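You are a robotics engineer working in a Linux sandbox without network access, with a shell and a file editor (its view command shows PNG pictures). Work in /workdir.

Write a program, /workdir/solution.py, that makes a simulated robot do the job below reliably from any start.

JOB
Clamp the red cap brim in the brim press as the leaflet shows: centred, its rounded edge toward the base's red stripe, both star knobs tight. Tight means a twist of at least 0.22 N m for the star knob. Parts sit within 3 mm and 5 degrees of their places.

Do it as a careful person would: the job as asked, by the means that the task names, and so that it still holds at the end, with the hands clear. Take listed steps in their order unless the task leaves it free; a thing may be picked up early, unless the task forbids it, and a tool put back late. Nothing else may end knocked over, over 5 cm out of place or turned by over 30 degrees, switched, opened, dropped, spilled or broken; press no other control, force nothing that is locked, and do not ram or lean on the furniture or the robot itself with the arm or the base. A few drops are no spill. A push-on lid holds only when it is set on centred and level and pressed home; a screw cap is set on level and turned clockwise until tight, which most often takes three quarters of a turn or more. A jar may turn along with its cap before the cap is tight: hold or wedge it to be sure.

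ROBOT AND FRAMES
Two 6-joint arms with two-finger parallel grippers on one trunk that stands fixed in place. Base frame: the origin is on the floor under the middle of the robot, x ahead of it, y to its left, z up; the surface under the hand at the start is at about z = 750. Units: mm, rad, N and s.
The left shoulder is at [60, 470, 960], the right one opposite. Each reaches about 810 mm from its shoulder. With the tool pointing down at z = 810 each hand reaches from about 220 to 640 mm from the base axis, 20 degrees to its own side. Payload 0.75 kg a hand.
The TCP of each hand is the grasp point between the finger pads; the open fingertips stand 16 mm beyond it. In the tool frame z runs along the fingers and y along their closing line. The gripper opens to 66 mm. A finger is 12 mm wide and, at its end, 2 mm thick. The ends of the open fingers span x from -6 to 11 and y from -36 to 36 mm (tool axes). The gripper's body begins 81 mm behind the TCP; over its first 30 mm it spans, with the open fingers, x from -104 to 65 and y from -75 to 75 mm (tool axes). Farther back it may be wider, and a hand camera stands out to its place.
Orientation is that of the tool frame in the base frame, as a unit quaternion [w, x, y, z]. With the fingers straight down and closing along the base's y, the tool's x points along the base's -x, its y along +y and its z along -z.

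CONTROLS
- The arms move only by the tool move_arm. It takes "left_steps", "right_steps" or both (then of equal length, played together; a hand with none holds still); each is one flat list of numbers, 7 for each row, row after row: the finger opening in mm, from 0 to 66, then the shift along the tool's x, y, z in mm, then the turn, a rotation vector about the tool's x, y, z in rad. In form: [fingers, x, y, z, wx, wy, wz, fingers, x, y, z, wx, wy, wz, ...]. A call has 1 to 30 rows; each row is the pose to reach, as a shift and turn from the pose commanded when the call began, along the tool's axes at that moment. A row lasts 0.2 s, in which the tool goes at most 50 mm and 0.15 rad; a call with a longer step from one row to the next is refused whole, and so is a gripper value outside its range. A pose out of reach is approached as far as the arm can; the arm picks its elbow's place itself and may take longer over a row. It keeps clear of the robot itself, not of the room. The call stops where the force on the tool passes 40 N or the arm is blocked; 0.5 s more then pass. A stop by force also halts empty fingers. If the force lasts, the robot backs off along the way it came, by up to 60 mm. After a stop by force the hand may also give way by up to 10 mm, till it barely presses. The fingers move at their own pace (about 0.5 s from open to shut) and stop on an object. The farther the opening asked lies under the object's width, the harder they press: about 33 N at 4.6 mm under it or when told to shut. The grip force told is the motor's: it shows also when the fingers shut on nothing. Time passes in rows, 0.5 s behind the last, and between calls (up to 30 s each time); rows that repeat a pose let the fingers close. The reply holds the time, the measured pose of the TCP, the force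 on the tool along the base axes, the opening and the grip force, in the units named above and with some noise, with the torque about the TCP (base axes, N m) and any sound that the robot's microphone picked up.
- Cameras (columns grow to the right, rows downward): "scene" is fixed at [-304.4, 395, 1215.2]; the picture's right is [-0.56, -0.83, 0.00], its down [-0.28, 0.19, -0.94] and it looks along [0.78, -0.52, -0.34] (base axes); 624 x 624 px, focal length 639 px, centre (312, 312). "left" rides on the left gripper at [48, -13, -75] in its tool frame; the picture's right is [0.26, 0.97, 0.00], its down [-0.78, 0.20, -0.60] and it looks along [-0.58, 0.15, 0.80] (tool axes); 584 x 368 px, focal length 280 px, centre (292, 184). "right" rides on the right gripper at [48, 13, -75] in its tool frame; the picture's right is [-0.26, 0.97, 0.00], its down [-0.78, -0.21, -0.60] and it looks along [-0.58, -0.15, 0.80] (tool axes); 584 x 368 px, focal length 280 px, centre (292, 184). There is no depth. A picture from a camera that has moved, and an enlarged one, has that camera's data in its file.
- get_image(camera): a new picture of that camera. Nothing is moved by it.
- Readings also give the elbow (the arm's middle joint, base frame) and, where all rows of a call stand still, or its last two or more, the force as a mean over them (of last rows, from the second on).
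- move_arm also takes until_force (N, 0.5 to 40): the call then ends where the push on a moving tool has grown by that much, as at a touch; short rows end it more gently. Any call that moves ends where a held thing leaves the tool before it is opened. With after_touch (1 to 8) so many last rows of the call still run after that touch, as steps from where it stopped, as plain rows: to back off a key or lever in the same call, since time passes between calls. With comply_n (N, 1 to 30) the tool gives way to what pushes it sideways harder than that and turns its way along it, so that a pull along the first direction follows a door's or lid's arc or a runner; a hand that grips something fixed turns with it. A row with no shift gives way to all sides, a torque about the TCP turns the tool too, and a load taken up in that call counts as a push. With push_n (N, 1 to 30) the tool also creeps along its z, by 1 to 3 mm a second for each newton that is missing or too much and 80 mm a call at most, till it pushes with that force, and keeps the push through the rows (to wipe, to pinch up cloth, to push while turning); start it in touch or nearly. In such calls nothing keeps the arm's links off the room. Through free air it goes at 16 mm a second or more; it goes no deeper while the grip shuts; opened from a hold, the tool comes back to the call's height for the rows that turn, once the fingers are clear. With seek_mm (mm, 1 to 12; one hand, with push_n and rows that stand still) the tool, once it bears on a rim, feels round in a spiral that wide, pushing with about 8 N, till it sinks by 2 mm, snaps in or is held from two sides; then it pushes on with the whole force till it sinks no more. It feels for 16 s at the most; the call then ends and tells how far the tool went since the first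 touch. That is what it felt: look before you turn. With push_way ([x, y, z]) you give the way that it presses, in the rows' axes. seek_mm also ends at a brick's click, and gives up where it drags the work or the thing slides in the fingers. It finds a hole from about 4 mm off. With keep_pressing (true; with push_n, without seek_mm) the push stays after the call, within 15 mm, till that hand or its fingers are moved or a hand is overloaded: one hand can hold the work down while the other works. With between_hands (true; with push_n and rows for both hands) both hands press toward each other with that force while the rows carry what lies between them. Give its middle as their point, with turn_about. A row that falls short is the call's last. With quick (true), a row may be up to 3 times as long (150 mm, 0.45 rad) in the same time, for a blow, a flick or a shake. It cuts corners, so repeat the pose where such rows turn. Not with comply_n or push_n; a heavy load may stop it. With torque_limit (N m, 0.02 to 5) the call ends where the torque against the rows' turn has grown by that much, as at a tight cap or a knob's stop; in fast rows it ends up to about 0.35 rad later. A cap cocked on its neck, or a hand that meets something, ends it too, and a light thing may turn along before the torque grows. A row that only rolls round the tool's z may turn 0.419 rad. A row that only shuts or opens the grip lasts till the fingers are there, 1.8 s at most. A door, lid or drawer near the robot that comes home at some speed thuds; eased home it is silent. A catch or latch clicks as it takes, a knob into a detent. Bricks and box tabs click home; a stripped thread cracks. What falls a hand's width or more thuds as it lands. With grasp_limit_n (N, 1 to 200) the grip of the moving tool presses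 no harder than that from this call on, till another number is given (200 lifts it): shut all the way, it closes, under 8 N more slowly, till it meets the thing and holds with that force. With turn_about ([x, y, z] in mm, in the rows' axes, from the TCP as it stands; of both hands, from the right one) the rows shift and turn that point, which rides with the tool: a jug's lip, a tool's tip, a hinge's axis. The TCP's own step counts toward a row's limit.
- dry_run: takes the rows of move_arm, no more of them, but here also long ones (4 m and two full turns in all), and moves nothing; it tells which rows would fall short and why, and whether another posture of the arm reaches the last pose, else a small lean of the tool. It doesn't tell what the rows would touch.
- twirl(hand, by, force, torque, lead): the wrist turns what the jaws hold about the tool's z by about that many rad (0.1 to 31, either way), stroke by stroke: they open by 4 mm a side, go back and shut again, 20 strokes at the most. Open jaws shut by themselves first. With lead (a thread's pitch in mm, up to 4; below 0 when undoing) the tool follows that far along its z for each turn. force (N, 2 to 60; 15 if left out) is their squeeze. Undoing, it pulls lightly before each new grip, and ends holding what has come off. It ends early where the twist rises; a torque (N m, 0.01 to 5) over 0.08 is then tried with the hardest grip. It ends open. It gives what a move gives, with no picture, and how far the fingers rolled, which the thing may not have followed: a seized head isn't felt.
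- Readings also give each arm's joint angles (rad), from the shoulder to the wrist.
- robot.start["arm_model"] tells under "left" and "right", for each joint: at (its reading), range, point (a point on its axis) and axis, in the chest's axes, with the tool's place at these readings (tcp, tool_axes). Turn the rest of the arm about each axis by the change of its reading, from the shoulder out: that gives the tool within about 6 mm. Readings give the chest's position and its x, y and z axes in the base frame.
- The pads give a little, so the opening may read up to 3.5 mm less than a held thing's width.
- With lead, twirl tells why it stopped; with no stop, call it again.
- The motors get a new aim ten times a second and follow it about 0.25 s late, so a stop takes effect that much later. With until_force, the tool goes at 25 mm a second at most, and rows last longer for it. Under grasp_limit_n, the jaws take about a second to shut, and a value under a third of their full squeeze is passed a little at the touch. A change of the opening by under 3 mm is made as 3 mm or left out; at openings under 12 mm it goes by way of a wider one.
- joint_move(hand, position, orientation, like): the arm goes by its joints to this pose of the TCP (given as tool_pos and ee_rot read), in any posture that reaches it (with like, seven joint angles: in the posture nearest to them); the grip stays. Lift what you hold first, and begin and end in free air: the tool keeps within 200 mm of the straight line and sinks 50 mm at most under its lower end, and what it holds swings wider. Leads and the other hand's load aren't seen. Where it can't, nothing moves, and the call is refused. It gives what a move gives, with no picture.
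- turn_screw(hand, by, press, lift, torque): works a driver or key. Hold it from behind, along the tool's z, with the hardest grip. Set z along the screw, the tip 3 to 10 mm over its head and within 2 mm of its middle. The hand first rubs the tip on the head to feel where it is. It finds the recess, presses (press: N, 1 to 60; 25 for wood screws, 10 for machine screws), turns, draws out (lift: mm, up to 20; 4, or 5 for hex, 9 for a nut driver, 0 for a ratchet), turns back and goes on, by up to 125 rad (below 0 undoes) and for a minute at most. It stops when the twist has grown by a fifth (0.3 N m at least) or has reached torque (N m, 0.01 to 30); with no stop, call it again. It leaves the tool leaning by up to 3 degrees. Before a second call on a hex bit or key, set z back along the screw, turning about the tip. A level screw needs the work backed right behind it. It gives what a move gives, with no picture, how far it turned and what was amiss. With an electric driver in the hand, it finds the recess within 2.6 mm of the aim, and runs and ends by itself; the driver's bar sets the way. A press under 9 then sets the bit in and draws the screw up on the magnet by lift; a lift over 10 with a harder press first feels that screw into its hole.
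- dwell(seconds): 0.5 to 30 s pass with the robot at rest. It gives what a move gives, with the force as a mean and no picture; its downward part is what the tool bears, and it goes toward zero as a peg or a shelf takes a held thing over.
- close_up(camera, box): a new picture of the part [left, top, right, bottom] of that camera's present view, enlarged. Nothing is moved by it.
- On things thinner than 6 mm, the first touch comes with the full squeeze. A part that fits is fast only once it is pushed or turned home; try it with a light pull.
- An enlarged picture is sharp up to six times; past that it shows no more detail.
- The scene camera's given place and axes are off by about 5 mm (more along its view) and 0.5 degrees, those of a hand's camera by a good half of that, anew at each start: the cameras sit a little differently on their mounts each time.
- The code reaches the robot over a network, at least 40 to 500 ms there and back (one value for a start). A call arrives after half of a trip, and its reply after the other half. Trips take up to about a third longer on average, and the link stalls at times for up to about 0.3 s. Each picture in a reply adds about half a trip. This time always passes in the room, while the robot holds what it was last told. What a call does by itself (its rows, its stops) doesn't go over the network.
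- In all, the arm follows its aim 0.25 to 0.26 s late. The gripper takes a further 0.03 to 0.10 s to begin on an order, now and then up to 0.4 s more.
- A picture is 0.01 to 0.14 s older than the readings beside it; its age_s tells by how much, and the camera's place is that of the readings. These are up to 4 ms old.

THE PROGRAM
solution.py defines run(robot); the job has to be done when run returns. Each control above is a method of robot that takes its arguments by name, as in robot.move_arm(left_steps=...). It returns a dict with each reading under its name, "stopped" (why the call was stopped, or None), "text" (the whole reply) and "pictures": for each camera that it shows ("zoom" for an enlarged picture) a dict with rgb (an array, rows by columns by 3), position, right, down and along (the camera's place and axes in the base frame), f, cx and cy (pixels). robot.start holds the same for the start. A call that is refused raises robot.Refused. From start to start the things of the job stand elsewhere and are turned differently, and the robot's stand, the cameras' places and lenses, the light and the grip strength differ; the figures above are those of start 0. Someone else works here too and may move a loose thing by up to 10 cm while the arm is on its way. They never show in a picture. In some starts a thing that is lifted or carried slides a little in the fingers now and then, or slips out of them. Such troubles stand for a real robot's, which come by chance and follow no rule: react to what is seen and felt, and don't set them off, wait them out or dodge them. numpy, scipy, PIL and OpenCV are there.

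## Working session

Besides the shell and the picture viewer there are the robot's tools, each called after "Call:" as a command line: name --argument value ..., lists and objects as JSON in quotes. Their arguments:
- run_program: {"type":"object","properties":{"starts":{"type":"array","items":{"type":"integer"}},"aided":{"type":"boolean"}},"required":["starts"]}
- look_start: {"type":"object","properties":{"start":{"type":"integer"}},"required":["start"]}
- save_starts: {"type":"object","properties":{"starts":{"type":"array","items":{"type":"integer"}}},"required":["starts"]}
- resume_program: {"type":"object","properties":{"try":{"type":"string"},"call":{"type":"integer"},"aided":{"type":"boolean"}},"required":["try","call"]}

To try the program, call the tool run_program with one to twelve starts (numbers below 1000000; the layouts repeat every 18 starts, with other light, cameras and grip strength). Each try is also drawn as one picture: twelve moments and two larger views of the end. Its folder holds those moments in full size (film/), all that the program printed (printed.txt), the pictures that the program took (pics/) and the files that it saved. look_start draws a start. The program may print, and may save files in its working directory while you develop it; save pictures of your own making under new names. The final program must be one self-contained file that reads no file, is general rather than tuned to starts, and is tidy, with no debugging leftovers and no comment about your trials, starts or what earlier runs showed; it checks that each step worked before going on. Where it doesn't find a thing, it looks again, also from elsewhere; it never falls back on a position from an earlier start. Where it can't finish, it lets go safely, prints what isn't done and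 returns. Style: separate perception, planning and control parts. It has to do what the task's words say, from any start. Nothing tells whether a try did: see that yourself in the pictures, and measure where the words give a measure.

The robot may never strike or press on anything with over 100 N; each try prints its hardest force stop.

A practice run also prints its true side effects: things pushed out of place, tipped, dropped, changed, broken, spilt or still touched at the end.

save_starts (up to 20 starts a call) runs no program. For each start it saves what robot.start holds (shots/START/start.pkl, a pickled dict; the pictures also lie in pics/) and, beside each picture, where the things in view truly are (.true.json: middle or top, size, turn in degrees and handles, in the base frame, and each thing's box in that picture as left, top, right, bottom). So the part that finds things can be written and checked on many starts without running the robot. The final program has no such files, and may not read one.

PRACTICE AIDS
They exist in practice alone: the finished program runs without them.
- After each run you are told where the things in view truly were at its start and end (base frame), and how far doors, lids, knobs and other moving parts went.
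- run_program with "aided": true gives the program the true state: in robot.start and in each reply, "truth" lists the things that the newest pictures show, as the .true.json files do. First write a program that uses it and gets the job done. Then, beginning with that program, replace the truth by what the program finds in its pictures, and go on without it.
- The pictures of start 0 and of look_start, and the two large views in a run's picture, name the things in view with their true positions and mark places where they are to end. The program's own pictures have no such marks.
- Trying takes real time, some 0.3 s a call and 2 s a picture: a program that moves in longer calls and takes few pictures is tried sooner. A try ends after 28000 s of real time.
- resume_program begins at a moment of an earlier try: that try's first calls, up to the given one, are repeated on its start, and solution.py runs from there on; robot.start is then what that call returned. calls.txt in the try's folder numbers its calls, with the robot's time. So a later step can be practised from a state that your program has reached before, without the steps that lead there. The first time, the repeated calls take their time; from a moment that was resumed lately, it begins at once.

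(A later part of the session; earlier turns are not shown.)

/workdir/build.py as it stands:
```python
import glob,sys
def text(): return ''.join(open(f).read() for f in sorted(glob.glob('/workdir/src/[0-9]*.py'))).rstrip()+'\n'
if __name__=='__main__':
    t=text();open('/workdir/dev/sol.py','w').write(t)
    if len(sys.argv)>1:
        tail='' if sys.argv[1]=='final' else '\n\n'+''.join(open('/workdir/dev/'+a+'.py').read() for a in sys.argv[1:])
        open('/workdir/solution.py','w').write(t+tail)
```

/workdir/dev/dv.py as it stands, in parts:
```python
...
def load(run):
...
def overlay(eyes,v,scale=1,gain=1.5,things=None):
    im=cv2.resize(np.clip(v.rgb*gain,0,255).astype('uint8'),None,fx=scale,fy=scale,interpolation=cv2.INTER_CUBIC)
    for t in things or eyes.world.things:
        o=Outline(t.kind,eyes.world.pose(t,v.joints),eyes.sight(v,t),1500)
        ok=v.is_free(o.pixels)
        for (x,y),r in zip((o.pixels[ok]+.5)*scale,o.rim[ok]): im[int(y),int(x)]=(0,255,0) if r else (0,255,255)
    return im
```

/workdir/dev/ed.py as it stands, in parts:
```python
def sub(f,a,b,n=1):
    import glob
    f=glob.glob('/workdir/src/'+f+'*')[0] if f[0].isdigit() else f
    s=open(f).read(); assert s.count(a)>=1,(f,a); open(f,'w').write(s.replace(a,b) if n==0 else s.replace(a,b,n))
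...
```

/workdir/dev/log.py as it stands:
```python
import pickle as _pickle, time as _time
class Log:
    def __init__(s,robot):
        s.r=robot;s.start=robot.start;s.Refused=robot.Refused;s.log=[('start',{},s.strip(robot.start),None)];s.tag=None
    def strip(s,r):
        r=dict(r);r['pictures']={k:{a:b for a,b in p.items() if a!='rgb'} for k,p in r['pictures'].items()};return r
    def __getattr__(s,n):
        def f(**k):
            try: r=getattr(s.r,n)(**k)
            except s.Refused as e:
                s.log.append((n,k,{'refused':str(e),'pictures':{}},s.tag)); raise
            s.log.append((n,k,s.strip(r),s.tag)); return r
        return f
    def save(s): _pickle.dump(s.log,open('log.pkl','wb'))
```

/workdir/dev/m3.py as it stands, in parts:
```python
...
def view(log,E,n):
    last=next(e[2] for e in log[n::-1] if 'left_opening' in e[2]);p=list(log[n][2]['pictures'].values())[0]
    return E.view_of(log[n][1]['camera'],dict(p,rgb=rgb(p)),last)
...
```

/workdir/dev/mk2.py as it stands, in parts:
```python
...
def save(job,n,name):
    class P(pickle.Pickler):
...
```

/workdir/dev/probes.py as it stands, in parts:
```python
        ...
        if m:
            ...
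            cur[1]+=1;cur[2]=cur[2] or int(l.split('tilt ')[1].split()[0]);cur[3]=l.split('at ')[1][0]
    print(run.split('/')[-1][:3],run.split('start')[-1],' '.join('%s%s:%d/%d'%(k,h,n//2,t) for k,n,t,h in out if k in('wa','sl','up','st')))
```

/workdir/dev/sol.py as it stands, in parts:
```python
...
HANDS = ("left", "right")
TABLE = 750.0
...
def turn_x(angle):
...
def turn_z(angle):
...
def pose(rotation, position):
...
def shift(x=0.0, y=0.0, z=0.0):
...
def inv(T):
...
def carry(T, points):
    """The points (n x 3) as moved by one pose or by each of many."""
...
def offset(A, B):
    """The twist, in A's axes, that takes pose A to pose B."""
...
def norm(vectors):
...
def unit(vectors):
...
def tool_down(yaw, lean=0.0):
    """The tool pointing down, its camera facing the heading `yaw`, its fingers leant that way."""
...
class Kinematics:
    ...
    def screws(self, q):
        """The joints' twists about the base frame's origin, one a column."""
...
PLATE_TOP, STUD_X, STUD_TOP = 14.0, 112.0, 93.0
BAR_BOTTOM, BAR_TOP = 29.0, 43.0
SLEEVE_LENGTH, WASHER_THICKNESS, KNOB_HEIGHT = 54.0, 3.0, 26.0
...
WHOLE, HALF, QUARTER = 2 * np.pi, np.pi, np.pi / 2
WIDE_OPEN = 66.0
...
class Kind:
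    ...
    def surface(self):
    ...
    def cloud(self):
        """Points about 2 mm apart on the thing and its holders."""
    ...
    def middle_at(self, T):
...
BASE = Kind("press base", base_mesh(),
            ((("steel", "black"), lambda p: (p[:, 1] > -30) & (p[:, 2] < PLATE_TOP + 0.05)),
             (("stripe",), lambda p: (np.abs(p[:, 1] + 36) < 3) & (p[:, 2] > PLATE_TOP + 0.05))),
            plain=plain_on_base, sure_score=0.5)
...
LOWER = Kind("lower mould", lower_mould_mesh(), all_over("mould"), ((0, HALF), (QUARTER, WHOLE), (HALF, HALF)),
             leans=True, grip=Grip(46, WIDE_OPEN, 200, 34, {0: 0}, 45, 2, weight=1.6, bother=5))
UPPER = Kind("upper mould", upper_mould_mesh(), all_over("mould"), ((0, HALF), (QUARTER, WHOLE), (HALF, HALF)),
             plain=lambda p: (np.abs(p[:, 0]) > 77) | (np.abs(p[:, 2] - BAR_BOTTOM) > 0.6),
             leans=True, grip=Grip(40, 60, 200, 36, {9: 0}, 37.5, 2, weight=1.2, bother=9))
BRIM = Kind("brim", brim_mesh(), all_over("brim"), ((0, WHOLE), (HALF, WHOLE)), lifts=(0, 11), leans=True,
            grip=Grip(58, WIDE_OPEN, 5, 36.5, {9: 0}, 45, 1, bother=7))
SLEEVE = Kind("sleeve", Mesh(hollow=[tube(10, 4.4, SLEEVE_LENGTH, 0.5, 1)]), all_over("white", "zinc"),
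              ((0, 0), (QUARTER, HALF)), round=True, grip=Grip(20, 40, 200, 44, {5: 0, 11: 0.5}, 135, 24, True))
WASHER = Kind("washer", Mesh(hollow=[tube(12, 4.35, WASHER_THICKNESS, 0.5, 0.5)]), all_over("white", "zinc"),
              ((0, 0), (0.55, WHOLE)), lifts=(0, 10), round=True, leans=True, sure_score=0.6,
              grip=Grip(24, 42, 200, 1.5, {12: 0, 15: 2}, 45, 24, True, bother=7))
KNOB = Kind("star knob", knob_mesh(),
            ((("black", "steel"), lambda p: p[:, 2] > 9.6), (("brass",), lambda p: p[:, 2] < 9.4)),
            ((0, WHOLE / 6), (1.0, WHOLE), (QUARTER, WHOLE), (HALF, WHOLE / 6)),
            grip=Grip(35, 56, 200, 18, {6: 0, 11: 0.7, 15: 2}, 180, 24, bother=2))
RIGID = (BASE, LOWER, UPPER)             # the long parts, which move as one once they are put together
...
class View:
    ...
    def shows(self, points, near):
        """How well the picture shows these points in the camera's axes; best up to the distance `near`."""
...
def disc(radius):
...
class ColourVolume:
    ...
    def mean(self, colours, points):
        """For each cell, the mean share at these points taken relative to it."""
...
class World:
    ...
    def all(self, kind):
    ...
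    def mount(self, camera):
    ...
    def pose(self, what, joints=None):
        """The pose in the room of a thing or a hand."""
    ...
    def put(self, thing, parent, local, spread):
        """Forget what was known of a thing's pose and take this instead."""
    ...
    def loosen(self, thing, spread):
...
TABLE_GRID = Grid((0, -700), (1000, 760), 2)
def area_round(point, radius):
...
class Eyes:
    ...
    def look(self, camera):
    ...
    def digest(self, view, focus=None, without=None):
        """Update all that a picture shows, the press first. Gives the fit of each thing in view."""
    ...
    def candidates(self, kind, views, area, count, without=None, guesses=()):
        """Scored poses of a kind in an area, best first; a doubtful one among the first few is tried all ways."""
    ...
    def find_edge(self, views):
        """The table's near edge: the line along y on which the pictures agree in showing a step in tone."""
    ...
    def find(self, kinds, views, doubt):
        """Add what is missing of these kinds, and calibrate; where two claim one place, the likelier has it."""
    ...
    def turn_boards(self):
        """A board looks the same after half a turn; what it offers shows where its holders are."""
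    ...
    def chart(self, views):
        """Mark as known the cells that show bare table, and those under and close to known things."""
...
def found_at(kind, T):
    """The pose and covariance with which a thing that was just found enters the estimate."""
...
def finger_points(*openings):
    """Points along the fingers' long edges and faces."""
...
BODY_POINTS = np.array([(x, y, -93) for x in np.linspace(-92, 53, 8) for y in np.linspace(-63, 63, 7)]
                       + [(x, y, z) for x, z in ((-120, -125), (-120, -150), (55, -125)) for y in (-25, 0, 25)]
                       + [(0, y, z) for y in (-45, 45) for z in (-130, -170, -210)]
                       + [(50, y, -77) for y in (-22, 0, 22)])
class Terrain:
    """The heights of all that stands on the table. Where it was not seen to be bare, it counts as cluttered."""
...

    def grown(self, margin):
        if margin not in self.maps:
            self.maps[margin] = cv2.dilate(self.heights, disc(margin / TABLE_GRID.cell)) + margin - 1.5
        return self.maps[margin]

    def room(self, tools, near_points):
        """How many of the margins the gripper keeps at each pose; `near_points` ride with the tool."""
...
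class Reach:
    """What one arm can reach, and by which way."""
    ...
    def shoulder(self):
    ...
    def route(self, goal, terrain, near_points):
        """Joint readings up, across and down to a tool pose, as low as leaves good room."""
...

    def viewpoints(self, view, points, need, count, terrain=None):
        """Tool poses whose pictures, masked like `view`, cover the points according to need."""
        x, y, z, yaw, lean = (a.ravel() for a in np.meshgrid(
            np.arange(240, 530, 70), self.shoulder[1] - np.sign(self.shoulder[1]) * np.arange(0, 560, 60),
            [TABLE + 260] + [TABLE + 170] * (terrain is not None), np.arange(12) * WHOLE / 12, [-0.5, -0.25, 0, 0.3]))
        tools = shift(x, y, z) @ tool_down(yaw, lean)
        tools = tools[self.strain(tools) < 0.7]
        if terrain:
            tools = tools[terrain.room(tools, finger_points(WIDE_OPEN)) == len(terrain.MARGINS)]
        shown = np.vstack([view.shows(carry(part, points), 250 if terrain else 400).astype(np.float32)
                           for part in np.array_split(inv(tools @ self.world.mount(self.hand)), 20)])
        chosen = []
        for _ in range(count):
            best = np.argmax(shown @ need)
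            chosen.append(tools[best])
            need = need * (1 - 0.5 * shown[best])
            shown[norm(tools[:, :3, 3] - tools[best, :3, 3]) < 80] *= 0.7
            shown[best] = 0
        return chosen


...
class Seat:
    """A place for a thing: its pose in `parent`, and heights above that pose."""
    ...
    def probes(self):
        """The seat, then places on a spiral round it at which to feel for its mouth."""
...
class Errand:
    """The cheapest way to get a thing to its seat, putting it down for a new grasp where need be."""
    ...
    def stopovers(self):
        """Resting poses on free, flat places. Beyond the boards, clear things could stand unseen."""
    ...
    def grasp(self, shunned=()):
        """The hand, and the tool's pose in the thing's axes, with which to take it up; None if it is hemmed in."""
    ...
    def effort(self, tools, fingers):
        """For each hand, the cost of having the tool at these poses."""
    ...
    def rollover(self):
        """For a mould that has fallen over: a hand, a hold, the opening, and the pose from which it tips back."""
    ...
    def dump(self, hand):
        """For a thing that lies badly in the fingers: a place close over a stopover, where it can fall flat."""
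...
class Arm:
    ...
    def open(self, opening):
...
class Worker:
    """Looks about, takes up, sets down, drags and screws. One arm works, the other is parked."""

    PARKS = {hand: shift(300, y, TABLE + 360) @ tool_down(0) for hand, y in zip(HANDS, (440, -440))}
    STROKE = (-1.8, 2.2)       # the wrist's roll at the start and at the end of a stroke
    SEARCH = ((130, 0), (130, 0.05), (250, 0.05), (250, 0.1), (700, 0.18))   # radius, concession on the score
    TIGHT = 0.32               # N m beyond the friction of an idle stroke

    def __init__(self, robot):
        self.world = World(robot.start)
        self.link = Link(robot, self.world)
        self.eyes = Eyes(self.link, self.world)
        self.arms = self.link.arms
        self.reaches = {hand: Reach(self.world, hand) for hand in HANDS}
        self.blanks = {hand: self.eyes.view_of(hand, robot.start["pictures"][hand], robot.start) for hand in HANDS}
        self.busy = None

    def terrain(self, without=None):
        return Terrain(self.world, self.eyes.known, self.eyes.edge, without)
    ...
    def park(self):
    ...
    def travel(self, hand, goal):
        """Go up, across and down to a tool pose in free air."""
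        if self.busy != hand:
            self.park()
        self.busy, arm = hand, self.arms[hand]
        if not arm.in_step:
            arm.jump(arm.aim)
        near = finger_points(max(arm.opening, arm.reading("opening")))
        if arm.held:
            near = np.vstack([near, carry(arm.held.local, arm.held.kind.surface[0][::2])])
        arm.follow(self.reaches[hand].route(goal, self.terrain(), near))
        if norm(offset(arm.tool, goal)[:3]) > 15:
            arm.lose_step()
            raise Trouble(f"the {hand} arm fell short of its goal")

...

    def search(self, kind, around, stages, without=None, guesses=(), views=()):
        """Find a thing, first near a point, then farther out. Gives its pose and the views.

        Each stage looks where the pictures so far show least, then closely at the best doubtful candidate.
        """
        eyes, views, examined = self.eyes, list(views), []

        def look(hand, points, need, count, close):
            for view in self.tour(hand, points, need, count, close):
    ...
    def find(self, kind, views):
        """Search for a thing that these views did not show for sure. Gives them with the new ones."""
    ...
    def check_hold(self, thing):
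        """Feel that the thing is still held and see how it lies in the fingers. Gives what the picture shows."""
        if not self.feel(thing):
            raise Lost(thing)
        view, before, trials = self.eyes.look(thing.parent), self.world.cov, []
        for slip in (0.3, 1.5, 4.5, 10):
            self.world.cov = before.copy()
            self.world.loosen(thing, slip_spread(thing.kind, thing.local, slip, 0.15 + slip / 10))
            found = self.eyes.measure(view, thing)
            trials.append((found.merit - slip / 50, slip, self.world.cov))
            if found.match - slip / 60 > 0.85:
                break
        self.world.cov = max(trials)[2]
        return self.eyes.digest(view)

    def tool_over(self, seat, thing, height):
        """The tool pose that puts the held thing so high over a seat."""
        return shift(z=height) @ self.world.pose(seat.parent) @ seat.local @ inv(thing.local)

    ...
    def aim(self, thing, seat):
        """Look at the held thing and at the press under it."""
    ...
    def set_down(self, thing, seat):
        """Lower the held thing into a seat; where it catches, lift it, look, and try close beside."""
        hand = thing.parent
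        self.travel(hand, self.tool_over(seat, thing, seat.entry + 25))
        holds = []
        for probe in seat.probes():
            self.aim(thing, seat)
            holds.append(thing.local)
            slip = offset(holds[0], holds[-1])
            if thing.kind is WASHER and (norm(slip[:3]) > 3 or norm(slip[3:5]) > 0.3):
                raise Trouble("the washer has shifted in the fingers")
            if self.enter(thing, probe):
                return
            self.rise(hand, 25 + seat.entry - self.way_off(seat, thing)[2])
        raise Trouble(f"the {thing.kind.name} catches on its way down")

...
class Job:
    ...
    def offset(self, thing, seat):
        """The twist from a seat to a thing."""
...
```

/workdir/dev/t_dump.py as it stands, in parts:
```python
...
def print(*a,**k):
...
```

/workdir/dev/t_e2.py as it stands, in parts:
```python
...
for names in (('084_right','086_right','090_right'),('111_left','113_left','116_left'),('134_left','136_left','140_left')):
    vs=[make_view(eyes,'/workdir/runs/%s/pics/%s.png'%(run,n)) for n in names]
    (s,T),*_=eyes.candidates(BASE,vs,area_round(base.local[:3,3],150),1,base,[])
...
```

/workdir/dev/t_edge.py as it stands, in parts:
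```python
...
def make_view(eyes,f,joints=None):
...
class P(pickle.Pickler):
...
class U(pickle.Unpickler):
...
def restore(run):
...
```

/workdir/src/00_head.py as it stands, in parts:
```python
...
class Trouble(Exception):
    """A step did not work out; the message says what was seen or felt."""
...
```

```bash
cd /workdir/dev && time python t_edge.py 037_start295 037_start320; cd ..; python dev/sheet.py 037_start295 275 320 1 0,0,584,368 0.6 | tr '\n' ' '; cat dev/t_roll.py dev/t_dump.py
```

```text
037_start295 L7 True 7 edge 244.0 28s
037_start320 L14 True 6 edge 246.0 32s
275_right.png [ 383.2 -232.   903.1] 279_right.png [ 394.5 -232.   911.5] 286_right.png [ 352.3 -150.6 1003.2] 288_right.png [ 435.4 -232.9 1000.9] 290_right.png [ 525.7 -303.3 1011.1] 293_right.png [ 444.9 -178.7 1001.9] 296_right.png [ 386.3  -89.5 1009.6] 300_right.png [ 385.4  -88.1 1011.1] 302_right.png [ 445.7 -179.  1004. ] from rp import *
job=replay('028_start115',126)
lower=job.seats[0].thing
print(job.world.pose(lower))
t=time.time()
e=job.errand(lower,job.seats[0])
print(e.grasp())
hand,hold,opening,tipped=e.rollover()
print(hand,opening,time.time()-t);print(job.world.pose(lower)@hold);print(tipped);print(tipped@hold)
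print(carry(tipped,LOWER.mesh.vertices).min(0))
"""whole job on an ideal arm, perception stubbed: python mock.py layouts.."""
import sys,os,pickle,time,glob,numpy as np,cv2
sys.path.insert(0,'/workdir');import build
os.makedirs('/tmp/mock%d'%os.getpid(),exist_ok=True);os.chdir('/tmp/mock%d'%os.getpid())
__name__='run_path'
exec(compile(build.text()+open('/workdir/dev/log.py').read()+open('/workdir/dev/x_job.py').read(),'sol','exec'))
class Mock:
    class Refused(Exception): pass
    def __init__(s,start):
        s.start=start;s.K={h:Kinematics(start,h) for h in HANDS};s.aim={h:s.K[h].read(start) for h in HANDS};s.q=dict(s.aim);s.op={h:66 for h in HANDS};s.t=0;s.strokes=0
    def reply(s,**k):
        r=dict(clock=s.t,stopped=None,text='',pictures={},**k)
        for h in HANDS: r.update({h+'_joint angles':s.K[h].as_read(s.q[h]),h+'_tool_pos':s.K[h].tool(s.q[h])[:3,3],h+'_opening':s.op[h],h+'_ft_force':[0,0,0],h+'_wrist_torque':[0,0,.6]})
        return r
    def joint_move(s,hand,position,orientation,like):
        s.aim[hand]=s.q[hand]=s.K[hand].solve(pose(Rotation.from_quat(np.roll(orientation,-1)).as_matrix(),position));return s.reply()
    def move_arm(s,**k):
        for h in HANDS:
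            if h+'_steps' in k:
                R=np.reshape(k[h+'_steps'],(-1,7));T=nudge(R[:,1:]);d=offset(np.concatenate([np.eye(4)[None],T[:-1]]),T)
                assert np.isfinite(R).all()
                if len(R)>30 or norm(d[:,:3]).max()>50 or (norm(d[:,3:])>np.where(norm(d[:,:5])<1e-3,.419,.15)).any(): raise s.Refused('step %.0f %.2f'%(norm(d[:,:3]).max(),norm(d[:,3:]).max()))
                Q=s.K[h].solve(s.K[h].tool(s.aim[h])@T);Q=np.vstack([s.aim[h],Q]);s.aim[h]=Q[-1];s.strokes+='torque_limit' in k;arm=s.job.worker.arms[h];s.t+=.2*len(R)+.7
                if _goal[0] is not None: s.q[h]=_goal[0]
                else: s.q[h]=s.q[h]+(Q[-1]-Q[0])*np.eye(6)[5]
                if R[-1,0]>0: s.op[h]=R[-1,0]
                elif not arm.held and s.op[h]>9:
                    t=min([t for t in s.job.world.things if t.kind.grip],key=lambda t:norm(t.kind.middle_at(s.job.world.pose(t))-arm.tool[:3,3]))
                    s.op[h]=t.kind.grip.width-1.5 if norm(t.kind.middle_at(s.job.world.pose(t))-arm.tool[:3,3])<32 else 6
        return dict(s.reply(),stopped='tight' if 'torque_limit' in k and s.strokes%4==0 and not arm.held else None)
    def twirl(s,**k): return dict(s.reply(),stopped='tight',text='twist rose')
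    def dwell(s,**k): return s.reply()
_goal=[None]
def _w(n):
    f=getattr(Arm,n)
    def g(s,path,*a,**k):
        _goal[0]=path[-1]
        try: f(s,path,*a,**k)
        finally: _goal[0]=None
    setattr(Arm,n,g)
_w('follow');_w('float_through');_w('carry_on')
_pt=Arm.pull_to
def _pull(s,q,*a,**k):
    _goal[0]=q
    try: _pt(s,q,*a,**k)
    finally: _goal[0]=None
Arm.pull_to=_pull
BasePlanner.LEAD=25.
_haul=Worker.haul
def _h(s,hand,step):
    s.slide(hand,shift(*step)@s.arms[hand].tool)
Worker.haul=_h
def _tighten(s,seat):
    s.stand_on_stud(seat.thing,seat,0);c=min(s.knob_hold(h,seat.thing)[0] for h in HANDS);msg.append('T%.1f'%c);return True
Worker.tighten=_tighten
Worker.refind=lambda s,*a:None
_st=Worker.start_thread
Worker.start_thread=lambda s,*a:_st(s,*a) or True
def print(*a,**k):
    if str(a[0]).startswith('Trouble') and '!'+a[0][9:50] not in msg: msg.append('!'+a[0][9:50])
SURVEYS=[f'009_start{i}' for i in range(18,27)]+[f'010_start{i}' for i in range(27,36)]
_pics=[0]
def _count(s,c): _pics[0]+=1
Eyes.look=_count;Eyes.digest=lambda s,v,*a,**k:{t:Fit(np.eye(4),points=50,match=1.) for t in s.world.things};Eyes.measure=lambda s,v,t,*a:Fit(np.eye(4),match=1.)
if os.environ.get('DBG'): exec(open('/workdir/dev/dbg.py').read())
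for i in sys.argv[1:]:
    run=glob.glob('/workdir/runs/'+(i if '_' in i else SURVEYS[int(i)]))[0]
    start=pickle.load(open(run+'/log.pkl','rb'))[0][2]
    for c,p in start['pictures'].items(): p['rgb']=np.zeros((368,584,3),'uint8')
    M=Mock(start);robot=_R[0]=Log(M);job=M.job=Job(robot);W=job.world;t0=time.time();_pics[0]=0
    if '_' in i:
        old=_U(open(sorted(glob.glob(run+'/ck_*place_base*'),key=lambda f:int(f.split('ck_')[1].split('_')[0]))[0],'rb')).load()
        W.errors,things,job.eyes.edge,job.eyes.known=old.world.errors,[(t.kind.name,t.local) for t in old.world.things],old.eyes.edge,old.eyes.known
        i+=' L%d'%(int(i.split('start')[1])%18)
    else:
        W.errors,things,job.eyes.edge=pickle.load(open(f'/workdir/dev/cal_{i}.pkl','rb'))
        job.eyes.known=np.unpackbits(np.load(f'/workdir/dev/known_{i}.npy'))[:np.prod(TABLE_GRID.shape)].reshape(TABLE_GRID.shape)>0
    for n,T in things: W.add(_KINDS[n],T,np.eye(6)*1e-4)
    if len(things)<13: _print(i,'incomplete');continue
    job.worker.begin();Job.survey=lambda s:None
    for seat in job.seats: seat.parent=job.base;seat.thing=W.all(seat.kind)[job.seats_for(seat.kind).index(seat)]
    msg=[];f0=Worker.let_go;d0=Worker.drag
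    def lg(s,t,seat):
        msg.append(t.kind.name.split()[-1 if t.kind is KNOB else 0][:3]+t.parent[0].upper()+'%d'%np.degrees(np.arccos(-s.arms[t.parent].tool[2,2]))+('' if seat.parent else '*'));W.put(t,t.parent,inv(s.arms[t.parent].tool)@shift(z=7*(t.kind is KNOB and bool(seat.parent)))@W.pose(seat.parent)@seat.local,np.eye(6));f0(s,t,seat)
    def dg(s,b,h,*a): d0(s,b,h,*a);st=state_of(W.pose(b));msg.append('D'+h[0]+('(%.0f,%.0f,%.0f)'%(st[0],st[1],np.degrees(st[2])) if os.environ.get('DBG') else ''))
    Worker.let_go,Worker.drag=lg,dg
    job.place_base()
    rng=np.random.default_rng(1)
    for kind in (WASHER,KNOB,SLEEVE,BRIM,UPPER):
        seat=job.seats_for(kind)[0];t=seat.thing;was=t.local.copy()
        for ang in (0.8,1.3,1.57):
            hand=job.worker.free_hands(W.pose(t)[:3,3])[0]
            try:
                job.worker.travel(hand,shift(380,200 if hand=='left' else -200,950)@tool_down(0))
                T=shift(z=10)@nudge(np.array([0,0,0,0,ang,0.]))@turn_x(np.pi)@shift(z=-kind.grip.station)
                W.put(t,hand,T,np.eye(6)*1e-3);M.op[hand]=kind.grip.width-1.5;job.worker.arms[hand].opening=0;job.worker.link.reply=M.reply()
                p=job.errand(t,seat).dump(HANDS.index(hand))
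                job.worker.set_down(t,p);lo=carry(W.pose(t),kind.surface[0])[:,2].min();f0(job.worker,t,p)
                msg.append('%s%.1f:z%.0f,up%.2f'%(kind.name[:3],ang,lo,W.pose(t)[2,2]))
            except Exception as e: msg.append('!!'+kind.name+repr(e)[:80]+('' if isinstance(e,Trouble) else _tb.format_exc()[-300:]))
            W.put(t,None,was,np.eye(6)*1e-3)
    Worker.let_go,Worker.drag=f0,d0
    _print(i,*msg,'| %d calls %d pics %.0fs cpu %.0fs'%(len(robot.log),_pics[0],M.t,time.time()-t0),flush=True)
_U(open(glob.glob('ck_*')[0],'rb')).load()
os.system('cp trace.txt /tmp/trace.txt; rm -r /tmp/mock%d'%os.getpid())
real	1m0.467s
user	1m16.848s
sys	0m0.919s
```

View /workdir/v/a.png

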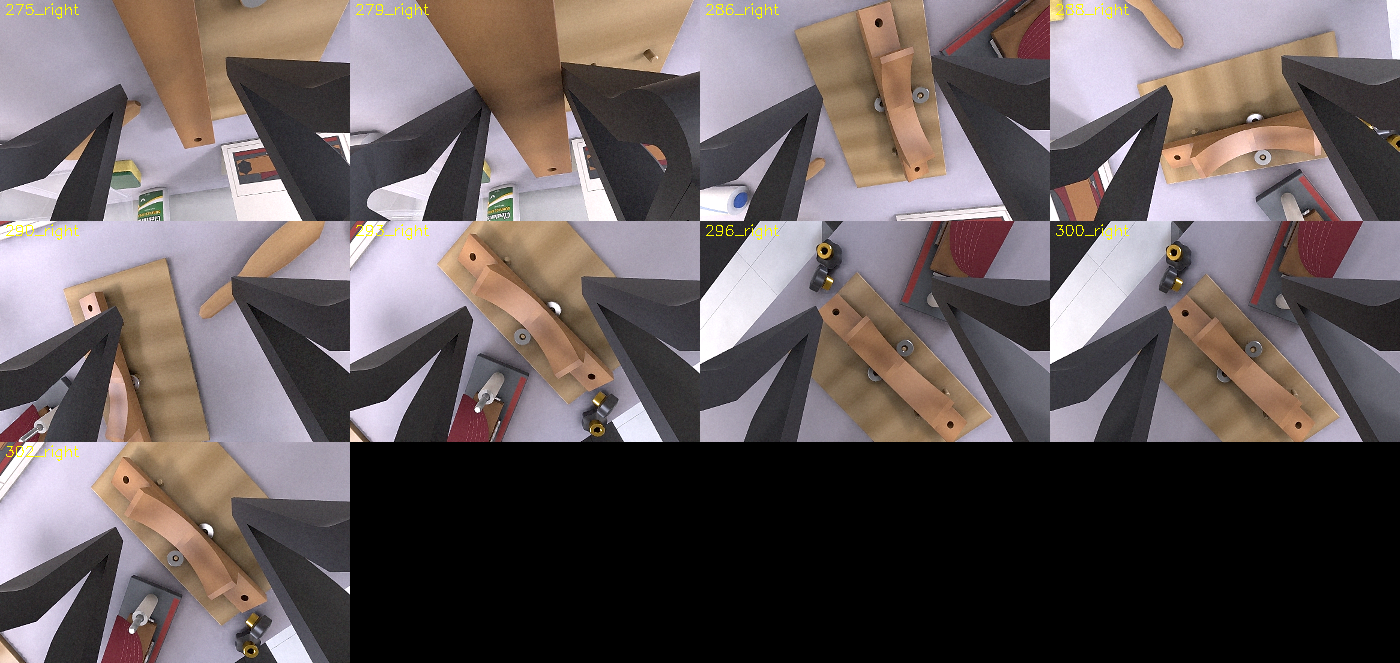

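```bash
cd /workdir/dev && cat > t_f1.py <<'E'
from t_edge import *
run='037_start295';eyes,views=restore(run);w=eyes.world
eyes.find_edge(views);eyes.find((KNOB,SLEEVE,WASHER),views,2);eyes.find((BASE,BRIM,LOWER,UPPER),views,3);eyes.find((KNOB,SLEEVE,WASHER),views,2);eyes.turn_boards();eyes.chart(views)
print([(t.kind.name,t.kind.middle_at(t.local).round()) for t in w.things],eyes.edge)
base=w.all(BASE)[0];up=w.all(UPPER)[0];was=up.local
vs=[make_view(eyes,'/workdir/runs/%s/pics/%s.png'%(run,n)) for n in ('286_right','288_right','290_right','293_right','296_right')]
for k in (LOWER,BRIM,SLEEVE):
    for t in w.all(k): t.local=shift(0,900,0)@t.local
(s,T),*_=eyes.candidates(UPPER,vs,area_round(up.local[:3,3],150),1,up,[]);print(s,T)
w.put(up,None,*found_at(UPPER,T))
(s,T),*_=eyes.candidates(BASE,vs,area_round(base.local[:3,3],150),1,base,[]);print(s,T)
w.put(base,None,*found_at(BASE,T))
for t,L in zip(w.all(LOWER)+w.all(BRIM)+w.all(SLEEVE),(shift(z=14),shift(z=28.9),shift(112,0,14),shift(-112,0,14))): w.put(t,base,L,np.eye(6)*1e-4)
[eyes.digest(v) for v in vs];eyes.chart(vs)
print([(t.kind.name,t.kind.middle_at(w.pose(t)).round()) for t in w.things]);print(up.local)
P(open('/tmp/edge/s295.pkl','wb')).dump((w,eyes.known,eyes.edge,was))
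save([overlay(eyes,v,gain=1) for v in vs[:4]])
E
python t_f1.py
```

```text
[('brim board', array([477., 326., 754.])), ('clamp board', array([ 456., -188.,  754.])), ('brim', array([537., 323., 788.])), ('press base', array([555.,  68., 797.])), ('lower mould', array([380., 304., 784.])), ('upper mould', array([ 456., -248.,  780.])), ('leaflet', array([771.,  -4., 884.])), ('washer', array([ 436., -183.,  770.])), ('star knob', array([ 320., -184.,  771.])), ('sleeve', array([ 474., -161.,  785.])), ('sleeve', array([ 559., -192.,  785.])), ('washer', array([ 436., -128.,  770.])), ('star knob', array([ 266., -118.,  763.]))] 244.0
0.8954811987575754 [[   1.      0.04    0.02  444.76]
 [   0.05   -0.93   -0.37 -145.24]
 [  -0.      0.37   -0.93  805.57]
 [   0.      0.      0.      1.  ]]
0.3455244060068799 [[  0.44   0.9   -0.02 371.36]
 [ -0.9    0.44  -0.01  31.05]
 [  0.     0.02   1.   750.58]
 [  0.     0.     0.     1.  ]]
[('brim board', array([477., 326., 754.])), ('clamp board', array([ 456., -189.,  754.])), ('brim', array([377.,  30., 798.])), ('press base', array([373.,  28., 796.])), ('lower mould', array([373.,  28., 789.])), ('upper mould', array([ 445., -154.,  786.])), ('leaflet', array([771.,  -5., 884.])), ('washer', array([ 436., -182.,  770.])), ('star knob', array([ 320., -184.,  771.])), ('sleeve', array([422., -72., 791.])), ('sleeve', array([323., 128., 791.])), ('washer', array([ 436., -127.,  769.])), ('star knob', array([ 265., -117.,  763.]))]
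[[   1.      0.04    0.01  445.16]
 [   0.04   -0.93   -0.38 -146.16]
 [  -0.      0.38   -0.93  805.52]
 [   0.      0.      0.      1.  ]]
```

View /workdir/v/a.png

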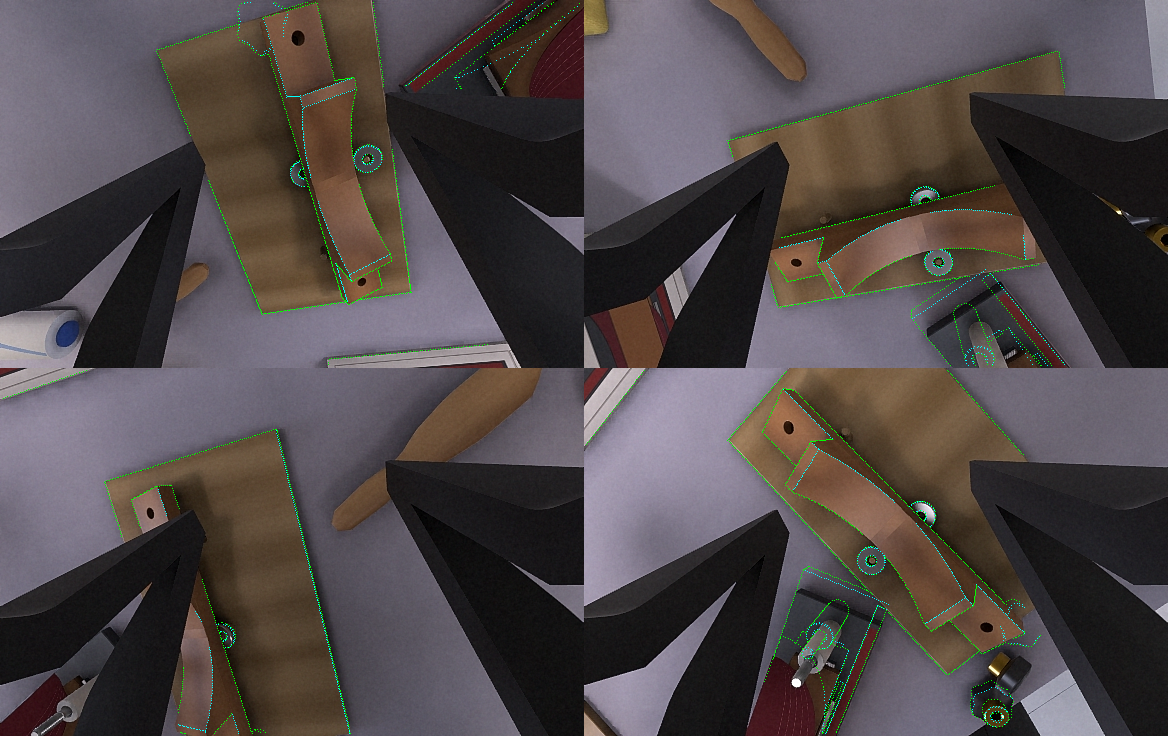

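```bash
cd /workdir/dev && cat > t_f2.py <<'E'
from t_edge import *
w,known,edge,was=U(open('/tmp/edge/s295.pkl','rb')).load()
up=w.all(UPPER)[0];base=w.all(BASE)[0]
reaches={h:Reach(w,h) for h in HANDS}
bar=PLATE_TOP + SLEEVE_LENGTH + BAR_TOP - BAR_BOTTOM
seat=Seat(UPPER, shift(z=bar - BAR_TOP), STUD_TOP - PLATE_TOP - SLEEVE_LENGTH, 2,base,up)
e=Errand(w,reaches,Terrain(w,known,edge,up),up,seat)
print(len(e.stopovers),e.stopovers[:,:3,3][:20],e.grasp())
T=w.pose(up);roll=np.copysign(HALF if T[2, 2] < -0.7 else QUARTER, T[2, 1])
section = carry(turn_x(roll), UPPER.cloud[np.abs(UPPER.cloud[:, 0]) < 6]);(_, left, _), (_, right, top) = section.min(0), section.max(0)
yaw, tilt = (a.ravel() for a in np.meshgrid((0, HALF), np.linspace(-0.5, 0.5, 5)))
holds = turn_x(-roll) @ shift(0, (left + right) / 2, top) @ tool_down(yaw, tilt) @ shift(-3, 0, -6)
print(e.effort(T@holds,finger_points(66)),e.terrain.room(T@holds,finger_points(66)))
try: print(e.rollover())
except Trouble as t: print(t)
im=cv2.applyColorMap(((e.terrain.heights-TABLE)*2.5).clip(0,255).astype('uint8'),cv2.COLORMAP_VIRIDIS);im[e.terrain.free_radius>10]//=2;im[e.terrain.free_radius>10]+=100
cv2.imwrite('/workdir/v/a.png',cv2.resize(im[::-1,::-1],None,fx=1.5,fy=1.5))
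E
python t_f2.py
```

```text
15 [[482.    46.   750.01]
 [512.    80.   750.01]
 [512.    80.   750.01]
 [512.    80.   750.01]
 [462.    88.   750.01]
 [540.   116.   750.01]
 [540.   116.   750.01]
 [540.   116.   750.01]
 [492.   122.   750.01]
 [566.   154.   750.01]
 [520.   158.   750.01]
 [294.   300.   750.01]
 [542.   198.   750.01]
 [294.   346.   750.01]
 [296.   392.   750.01]] None
[[inf inf inf inf inf inf inf inf inf inf]
 [inf inf inf inf inf inf inf inf inf inf]] [0 0 0 0 0 0 0 0 0 0]
no hand can turn the upper mould upright
```

View /workdir/v/a.png

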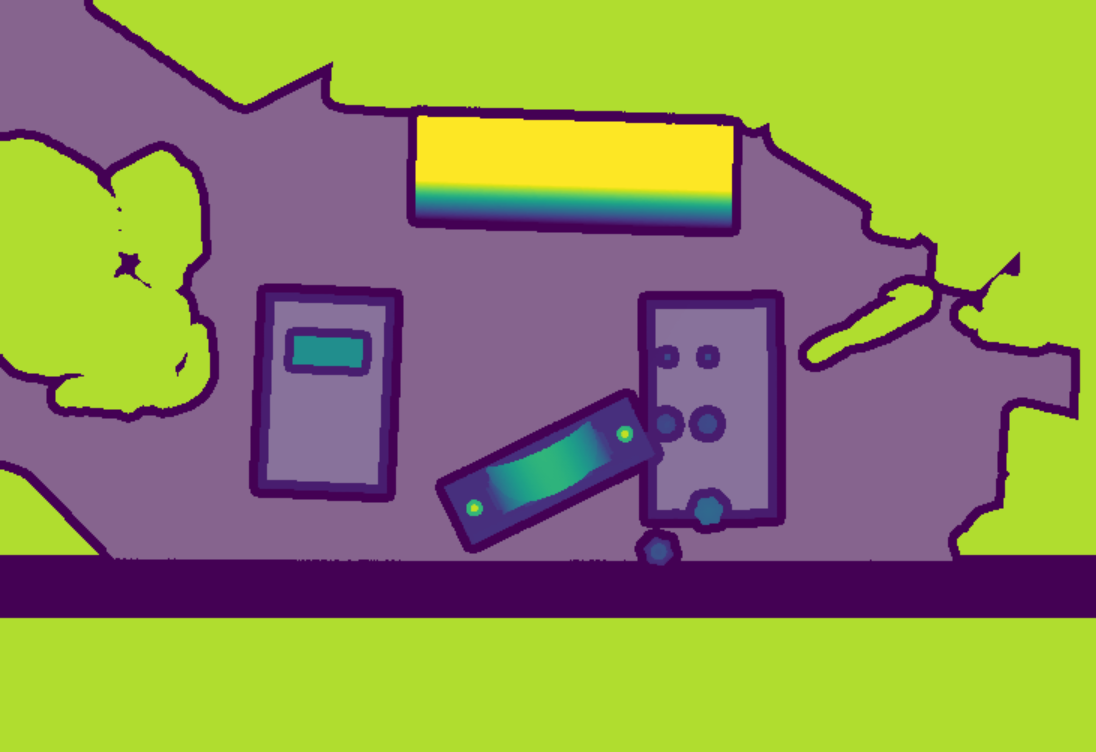

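```bash
cd /workdir && cp -r src src_bak_ctx13 && cat src/00_head.py dev/ed.py && python - <<'E'
import sys
sys.path.insert(0,'/workdir/dev'); from ed import *
sub('50','''    def grown(self, margin):''','''    def fence_off(self, points, shoulder):
        """Bar these points of one arm, and all that lies behind them, to the arm with this shoulder."""
        points = np.vstack([points, shoulder + 3 * (points - shoulder)])[:, :2]
        hull = cv2.convexHull(((points - TABLE_GRID.low) / TABLE_GRID.cell).astype(np.int32)[:, [1, 0]].copy())
        barred = cv2.fillConvexPoly(np.zeros(TABLE_GRID.shape, np.uint8), hull, 1)
        self.heights[cv2.dilate(barred, disc(12)) > 0], self.maps = TABLE + 1000, {}

    def grown(self, margin):''')
sub('50','''    def viewpoints(self, view, points, need, count, terrain=None):
        """Tool poses whose pictures, masked like `view`, cover the points according to need."""''','''    def viewpoints(self, view, points, need, count, terrain=None, way=(0, 0)):
        """Tool poses whose pictures, masked like `view`, cover the points according to need; best square to `way`."""''')
sub('50','''        shown = np.vstack([view.shows(carry(part, points), 250 if terrain else 400).astype(np.float32)
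                           for part in np.array_split(inv(tools @ self.world.mount(self.hand)), 20)])
        chosen = []''','''        if not len(tools):
            raise Trouble(f"the {self.hand} hand finds no place to look from")
        cameras, chosen = tools @ self.world.mount(self.hand), []
        shown = np.vstack([view.shows(carry(part, points), 250 if terrain else 400).astype(np.float32)
                           for part in np.array_split(inv(cameras), 20)])
        shown *= 1 - 0.9 * (unit(cameras[:, :2, 3] - points[:, :2].mean(0)) @ way)[:, None] ** 2''')
sub('65','''    """Looks about, takes up, sets down, drags and screws. One arm works, the other is parked."""''','''    """Looks about, takes up, sets down, drags and screws. One arm works, the other is parked or watches."""''')
sub('65','''        self.busy = None

    def terrain''','''        self.busy, self.watcher, self.fenced = None, None, None

    def terrain''')
sub('65','''        """Go up, across and down to a tool pose in free air."""
        if self.busy != hand:
            self.park()
        self.busy, arm = hand, self.arms[hand]
        if not arm.in_step:''','''        """Get the other arm out of the way, and go to a tool pose in free air."""
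        if self.watcher:
            self.go(self.watcher, self.PARKS[self.watcher], self.fenced)
            self.watcher = None
        if self.busy != hand:
            self.park()
        self.busy = hand
        self.go(hand, goal, self.terrain())

    def go(self, hand, goal, terrain):
        """Go up, across and down to a tool pose."""
        arm = self.arms[hand]
        if not arm.in_step:''')
sub('65','''route(goal, self.terrain(), near))''','''route(goal, terrain, near))''')
sub('65','''    def search(self, kind, around''','''    def watch(self, thing, press):
        """Let the free hand look along what the other holds over the press; then it stays where it looks across it."""
        holder, world = thing.parent, self.world
        hand = next(hand for hand in HANDS if hand != holder)
        self.watcher, self.fenced, self.arms[hand].opening = hand, self.terrain(), WIDE_OPEN
        taken = [carry(world.pose(holder), BODY_POINTS), self.reaches[holder].shoulder]
        self.fenced.fence_off(np.vstack(taken), self.reaches[hand].shoulder)
        points = np.vstack([carry(world.pose(part), part.kind.surface[0][::8]) for part in (thing, press)])
        for way in world.pose(thing)[:2, 1::-1].T:
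            with suppress(Trouble):
                tool, = self.reaches[hand].viewpoints(self.blanks[hand], points, np.ones(len(points)), 1, self.fenced, way)
                self.go(hand, tool, self.fenced)
                self.look_on(thing, 3)

    def look_on(self, thing, doubt):
        """Take the watching hand's picture of a held thing, whose lengthwise place is this much in doubt."""
        self.world.loosen(thing, np.diag(np.square([doubt, 0, 0, 0, 0, 0])))
        self.eyes.digest(self.eyes.look(self.watcher))

    def search(self, kind, around''')
sub('65','''        self.world.cov = max(trials)[2]
        return self.eyes.digest(view)
''','''        self.world.cov = max(trials)[2]
        seen = self.eyes.digest(view)
        if self.watcher:
            self.look_on(thing, 1.5)
        return seen
''')
sub('65','''        holds = []
        for probe in seat.probes():
            self.aim(thing, seat)
            holds.append(thing.local)
            slip = offset(holds[0], holds[-1])
            if thing.kind is WASHER and (norm(slip[:3]) > 3 or norm(slip[3:5]) > 0.3):
                raise Trouble("the washer has shifted in the fingers")
''','''        if thing.kind is UPPER and seat.parent:   # it hides the press from the camera of the hand that holds it
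            self.check_hold(thing)
            self.watch(thing, seat.parent)
        holds, (most_shift, most_turn) = [], {WASHER: (3, 0.3), UPPER: (12, 0.15)}.get(thing.kind, (np.inf, np.inf))
        for probe in seat.probes():
            self.aim(thing, seat)
            holds.append(thing.local)
            slip = offset(holds[0], holds[-1])
            if norm(slip[:3]) > most_shift or norm(slip[3:5]) > most_turn:
                raise Trouble(f"the {thing.kind.name} has shifted in the fingers")
''')
E
sed -i "s/in('wa','sl','up','st')/in(sys.argv[-1].split(',') if ',' in sys.argv[-1] else ('wa','sl','up','st'))/" dev/probes.py; python dev/probes.py 028 030 031 033 lo,br | head -40
```

```text
"""Clamp the cap brim in the brim press.

The order is the leaflet's: lower mould, brim, two sleeves, upper mould, two washers, two knobs.

  Geometry    rigid motions, the arms' kinematics and the shapes of the things
  Perception  finds the things in the hand cameras' pictures and calibrates the arms on them
  Planning    chooses grasps, regrasps, camera poses, paths and a place for the base
  Control     moves the arms, closes the loop on the readings, grips and screws
  Job         the steps, each one checked before the next

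Units are mm, rad and N. A pose is a 4 x 4 matrix. A twist is a shift and a rotation vector.
"""
import itertools
from contextlib import suppress
from dataclasses import dataclass, field, replace
from functools import cached_property

import cv2
import numpy as np
from scipy import ndimage
from scipy.spatial.transform import Rotation

HANDS = ("left", "right")
TABLE = 750.0
STAND_FRONT, STAND_TOP = 178.0, 835.0   # of the bench that carries the arms
Y, Z = np.eye(3)[1:]


class Trouble(Exception):
    """A step did not work out; the message says what was seen or felt."""


class Stopped(Trouble):
    """A move ended early."""


class Lost(Trouble):
    """A thing is not where it was thought to be."""

    def __init__(self, thing):
        super().__init__(f"the {thing.kind.name} is not where it should be")
        self.thing = thing

def sub(f,a,b,n=1):
    import glob
    f=glob.glob('/workdir/src/'+f+'*')[0] if f[0].isdigit() else f
    s=open(f).read(); assert s.count(a)>=1,(f,a); open(f,'w').write(s.replace(a,b) if n==0 else s.replace(a,b,n))
def cut(f,a,b,new):
    import glob
    f=glob.glob('/workdir/src/'+f+'*')[0] if f[0].isdigit() else f
    s=open(f).read();i=s.index(a);j=s.index(b,i+1) if b else len(s);open(f,'w').write(s[:i]+new+s[j:])
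028 111 lol:1/0 brl:1/1
028 113 lol:2/1 brl:1/1
028 114 lol:1/9 brl:1/7 brl:1/6 brr:1/1
028 115 lo:0/0
028 117 lol:1/1 brl:1/1
028 122 lol:5/10 brl:1/7
028 123 lol:1/0 brl:1/1
030 200 lol:1/1 brl:1/1
030 201 
030 202 
030 203 
030 204 
030 205 lol:1/0 brl:1/0
030 206 
030 207 
030 208 lol:7/1 brl:1/0
030 209 lol:4/15 brl:1/1
030 210 
030 211 
031 218 lol:1/1 brl:1/1
031 219 lol:1/0 brl:1/0
031 220 lol:1/8 brl:1/0 brl:1/1
031 221 lol:3/2 brl:1/1
031 222 lol:1/8 brl:1/7
031 224 lol:1/15 brl:1/16
031 225 lol:2/9 brl:1/1
031 228 lol:1/1 brl:1/1
031 229 lol:1/1 brl:1/1
031 230 lol:1/1 brl:1/1
033 226 lol:1/1 brl:1/0 brl:1/1
033 242 lol:1/15 brl:1/16
033 244 lol:1/1 brl:0/0 brl:1/1
033 260 lol:1/16 brl:1/15
```

```bash
cd /workdir && python - <<'E'
import sys
sys.path.insert(0,'/workdir/dev'); from ed import *
sub('65','''        if thing.kind is UPPER and seat.parent:   # it hides the press from the camera of the hand that holds it''','''        if thing.kind in RIGID and seat.parent:   # a mould hides the press from the camera of the hand that holds it''')
E
python build.py; cd dev; cat > t_f3.py <<'E'
from t_edge import *
run='037_start320';eyes,views=restore(run);w=eyes.world
eyes.find_edge(views);eyes.find((KNOB,SLEEVE,WASHER),views,2);eyes.find((BASE,BRIM,LOWER,UPPER),views,3);eyes.find((KNOB,SLEEVE,WASHER),views,2);eyes.turn_boards();eyes.chart(views)
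print([(t.kind.name,t.kind.middle_at(t.local).round()) for t in w.things],eyes.edge)
base=w.all(BASE)[0];up=w.all(UPPER)[0];was=up.local
w.put(base,None,*found_at(BASE,shift(387,4,750)@turn_z(np.radians(131))))
for t,L in zip(w.all(LOWER)+w.all(BRIM)+w.all(SLEEVE),(shift(z=14),shift(z=28.9),shift(112,0,14),shift(-112,0,14))): w.put(t,base,L,np.eye(6)*1e-4)
P(open('/tmp/edge/s320.pkl','wb')).dump((w,eyes.known,eyes.edge,was))
E
python t_f3.py; sed 's/s295/s320/; /^T=w.pose/,/^except/d' t_f2.py > t_f4.py; python t_f4.py; python sheet.py 037_start320 515 522 1 >/dev/null; cp ../v/a.png ../v/b.png; python t_f4.py >/dev/null
```

```text
[('brim board', array([441., 231., 754.])), ('clamp board', array([ 459., -231.,  754.])), ('brim', array([501., 225., 787.])), ('press base', array([424.,  15., 796.])), ('lower mould', array([348., 236., 783.])), ('leaflet', array([760., -96., 882.])), ('sleeve', array([ 493., -227.,  784.])), ('washer', array([ 438., -171.,  769.])), ('sleeve', array([ 592., -153.,  784.])), ('washer', array([ 439., -226.,  768.])), ('upper mould', array([ 459., -291.,  779.])), ('star knob', array([ 302., -223.,  763.])), ('star knob', array([ 327., -132.,  765.]))] 246.0
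3 [[636.   300.   750.01]
 [636.   300.   750.01]
 [620.   254.   750.01]] ('right', array([[-0.99,  0.  ,  0.13,  1.8 ],
       [ 0.  ,  1.  ,  0.  ,  0.  ],
       [-0.13,  0.  , -0.99, 45.31],
       [ 0.  ,  0.  ,  0.  ,  1.  ]]))
```

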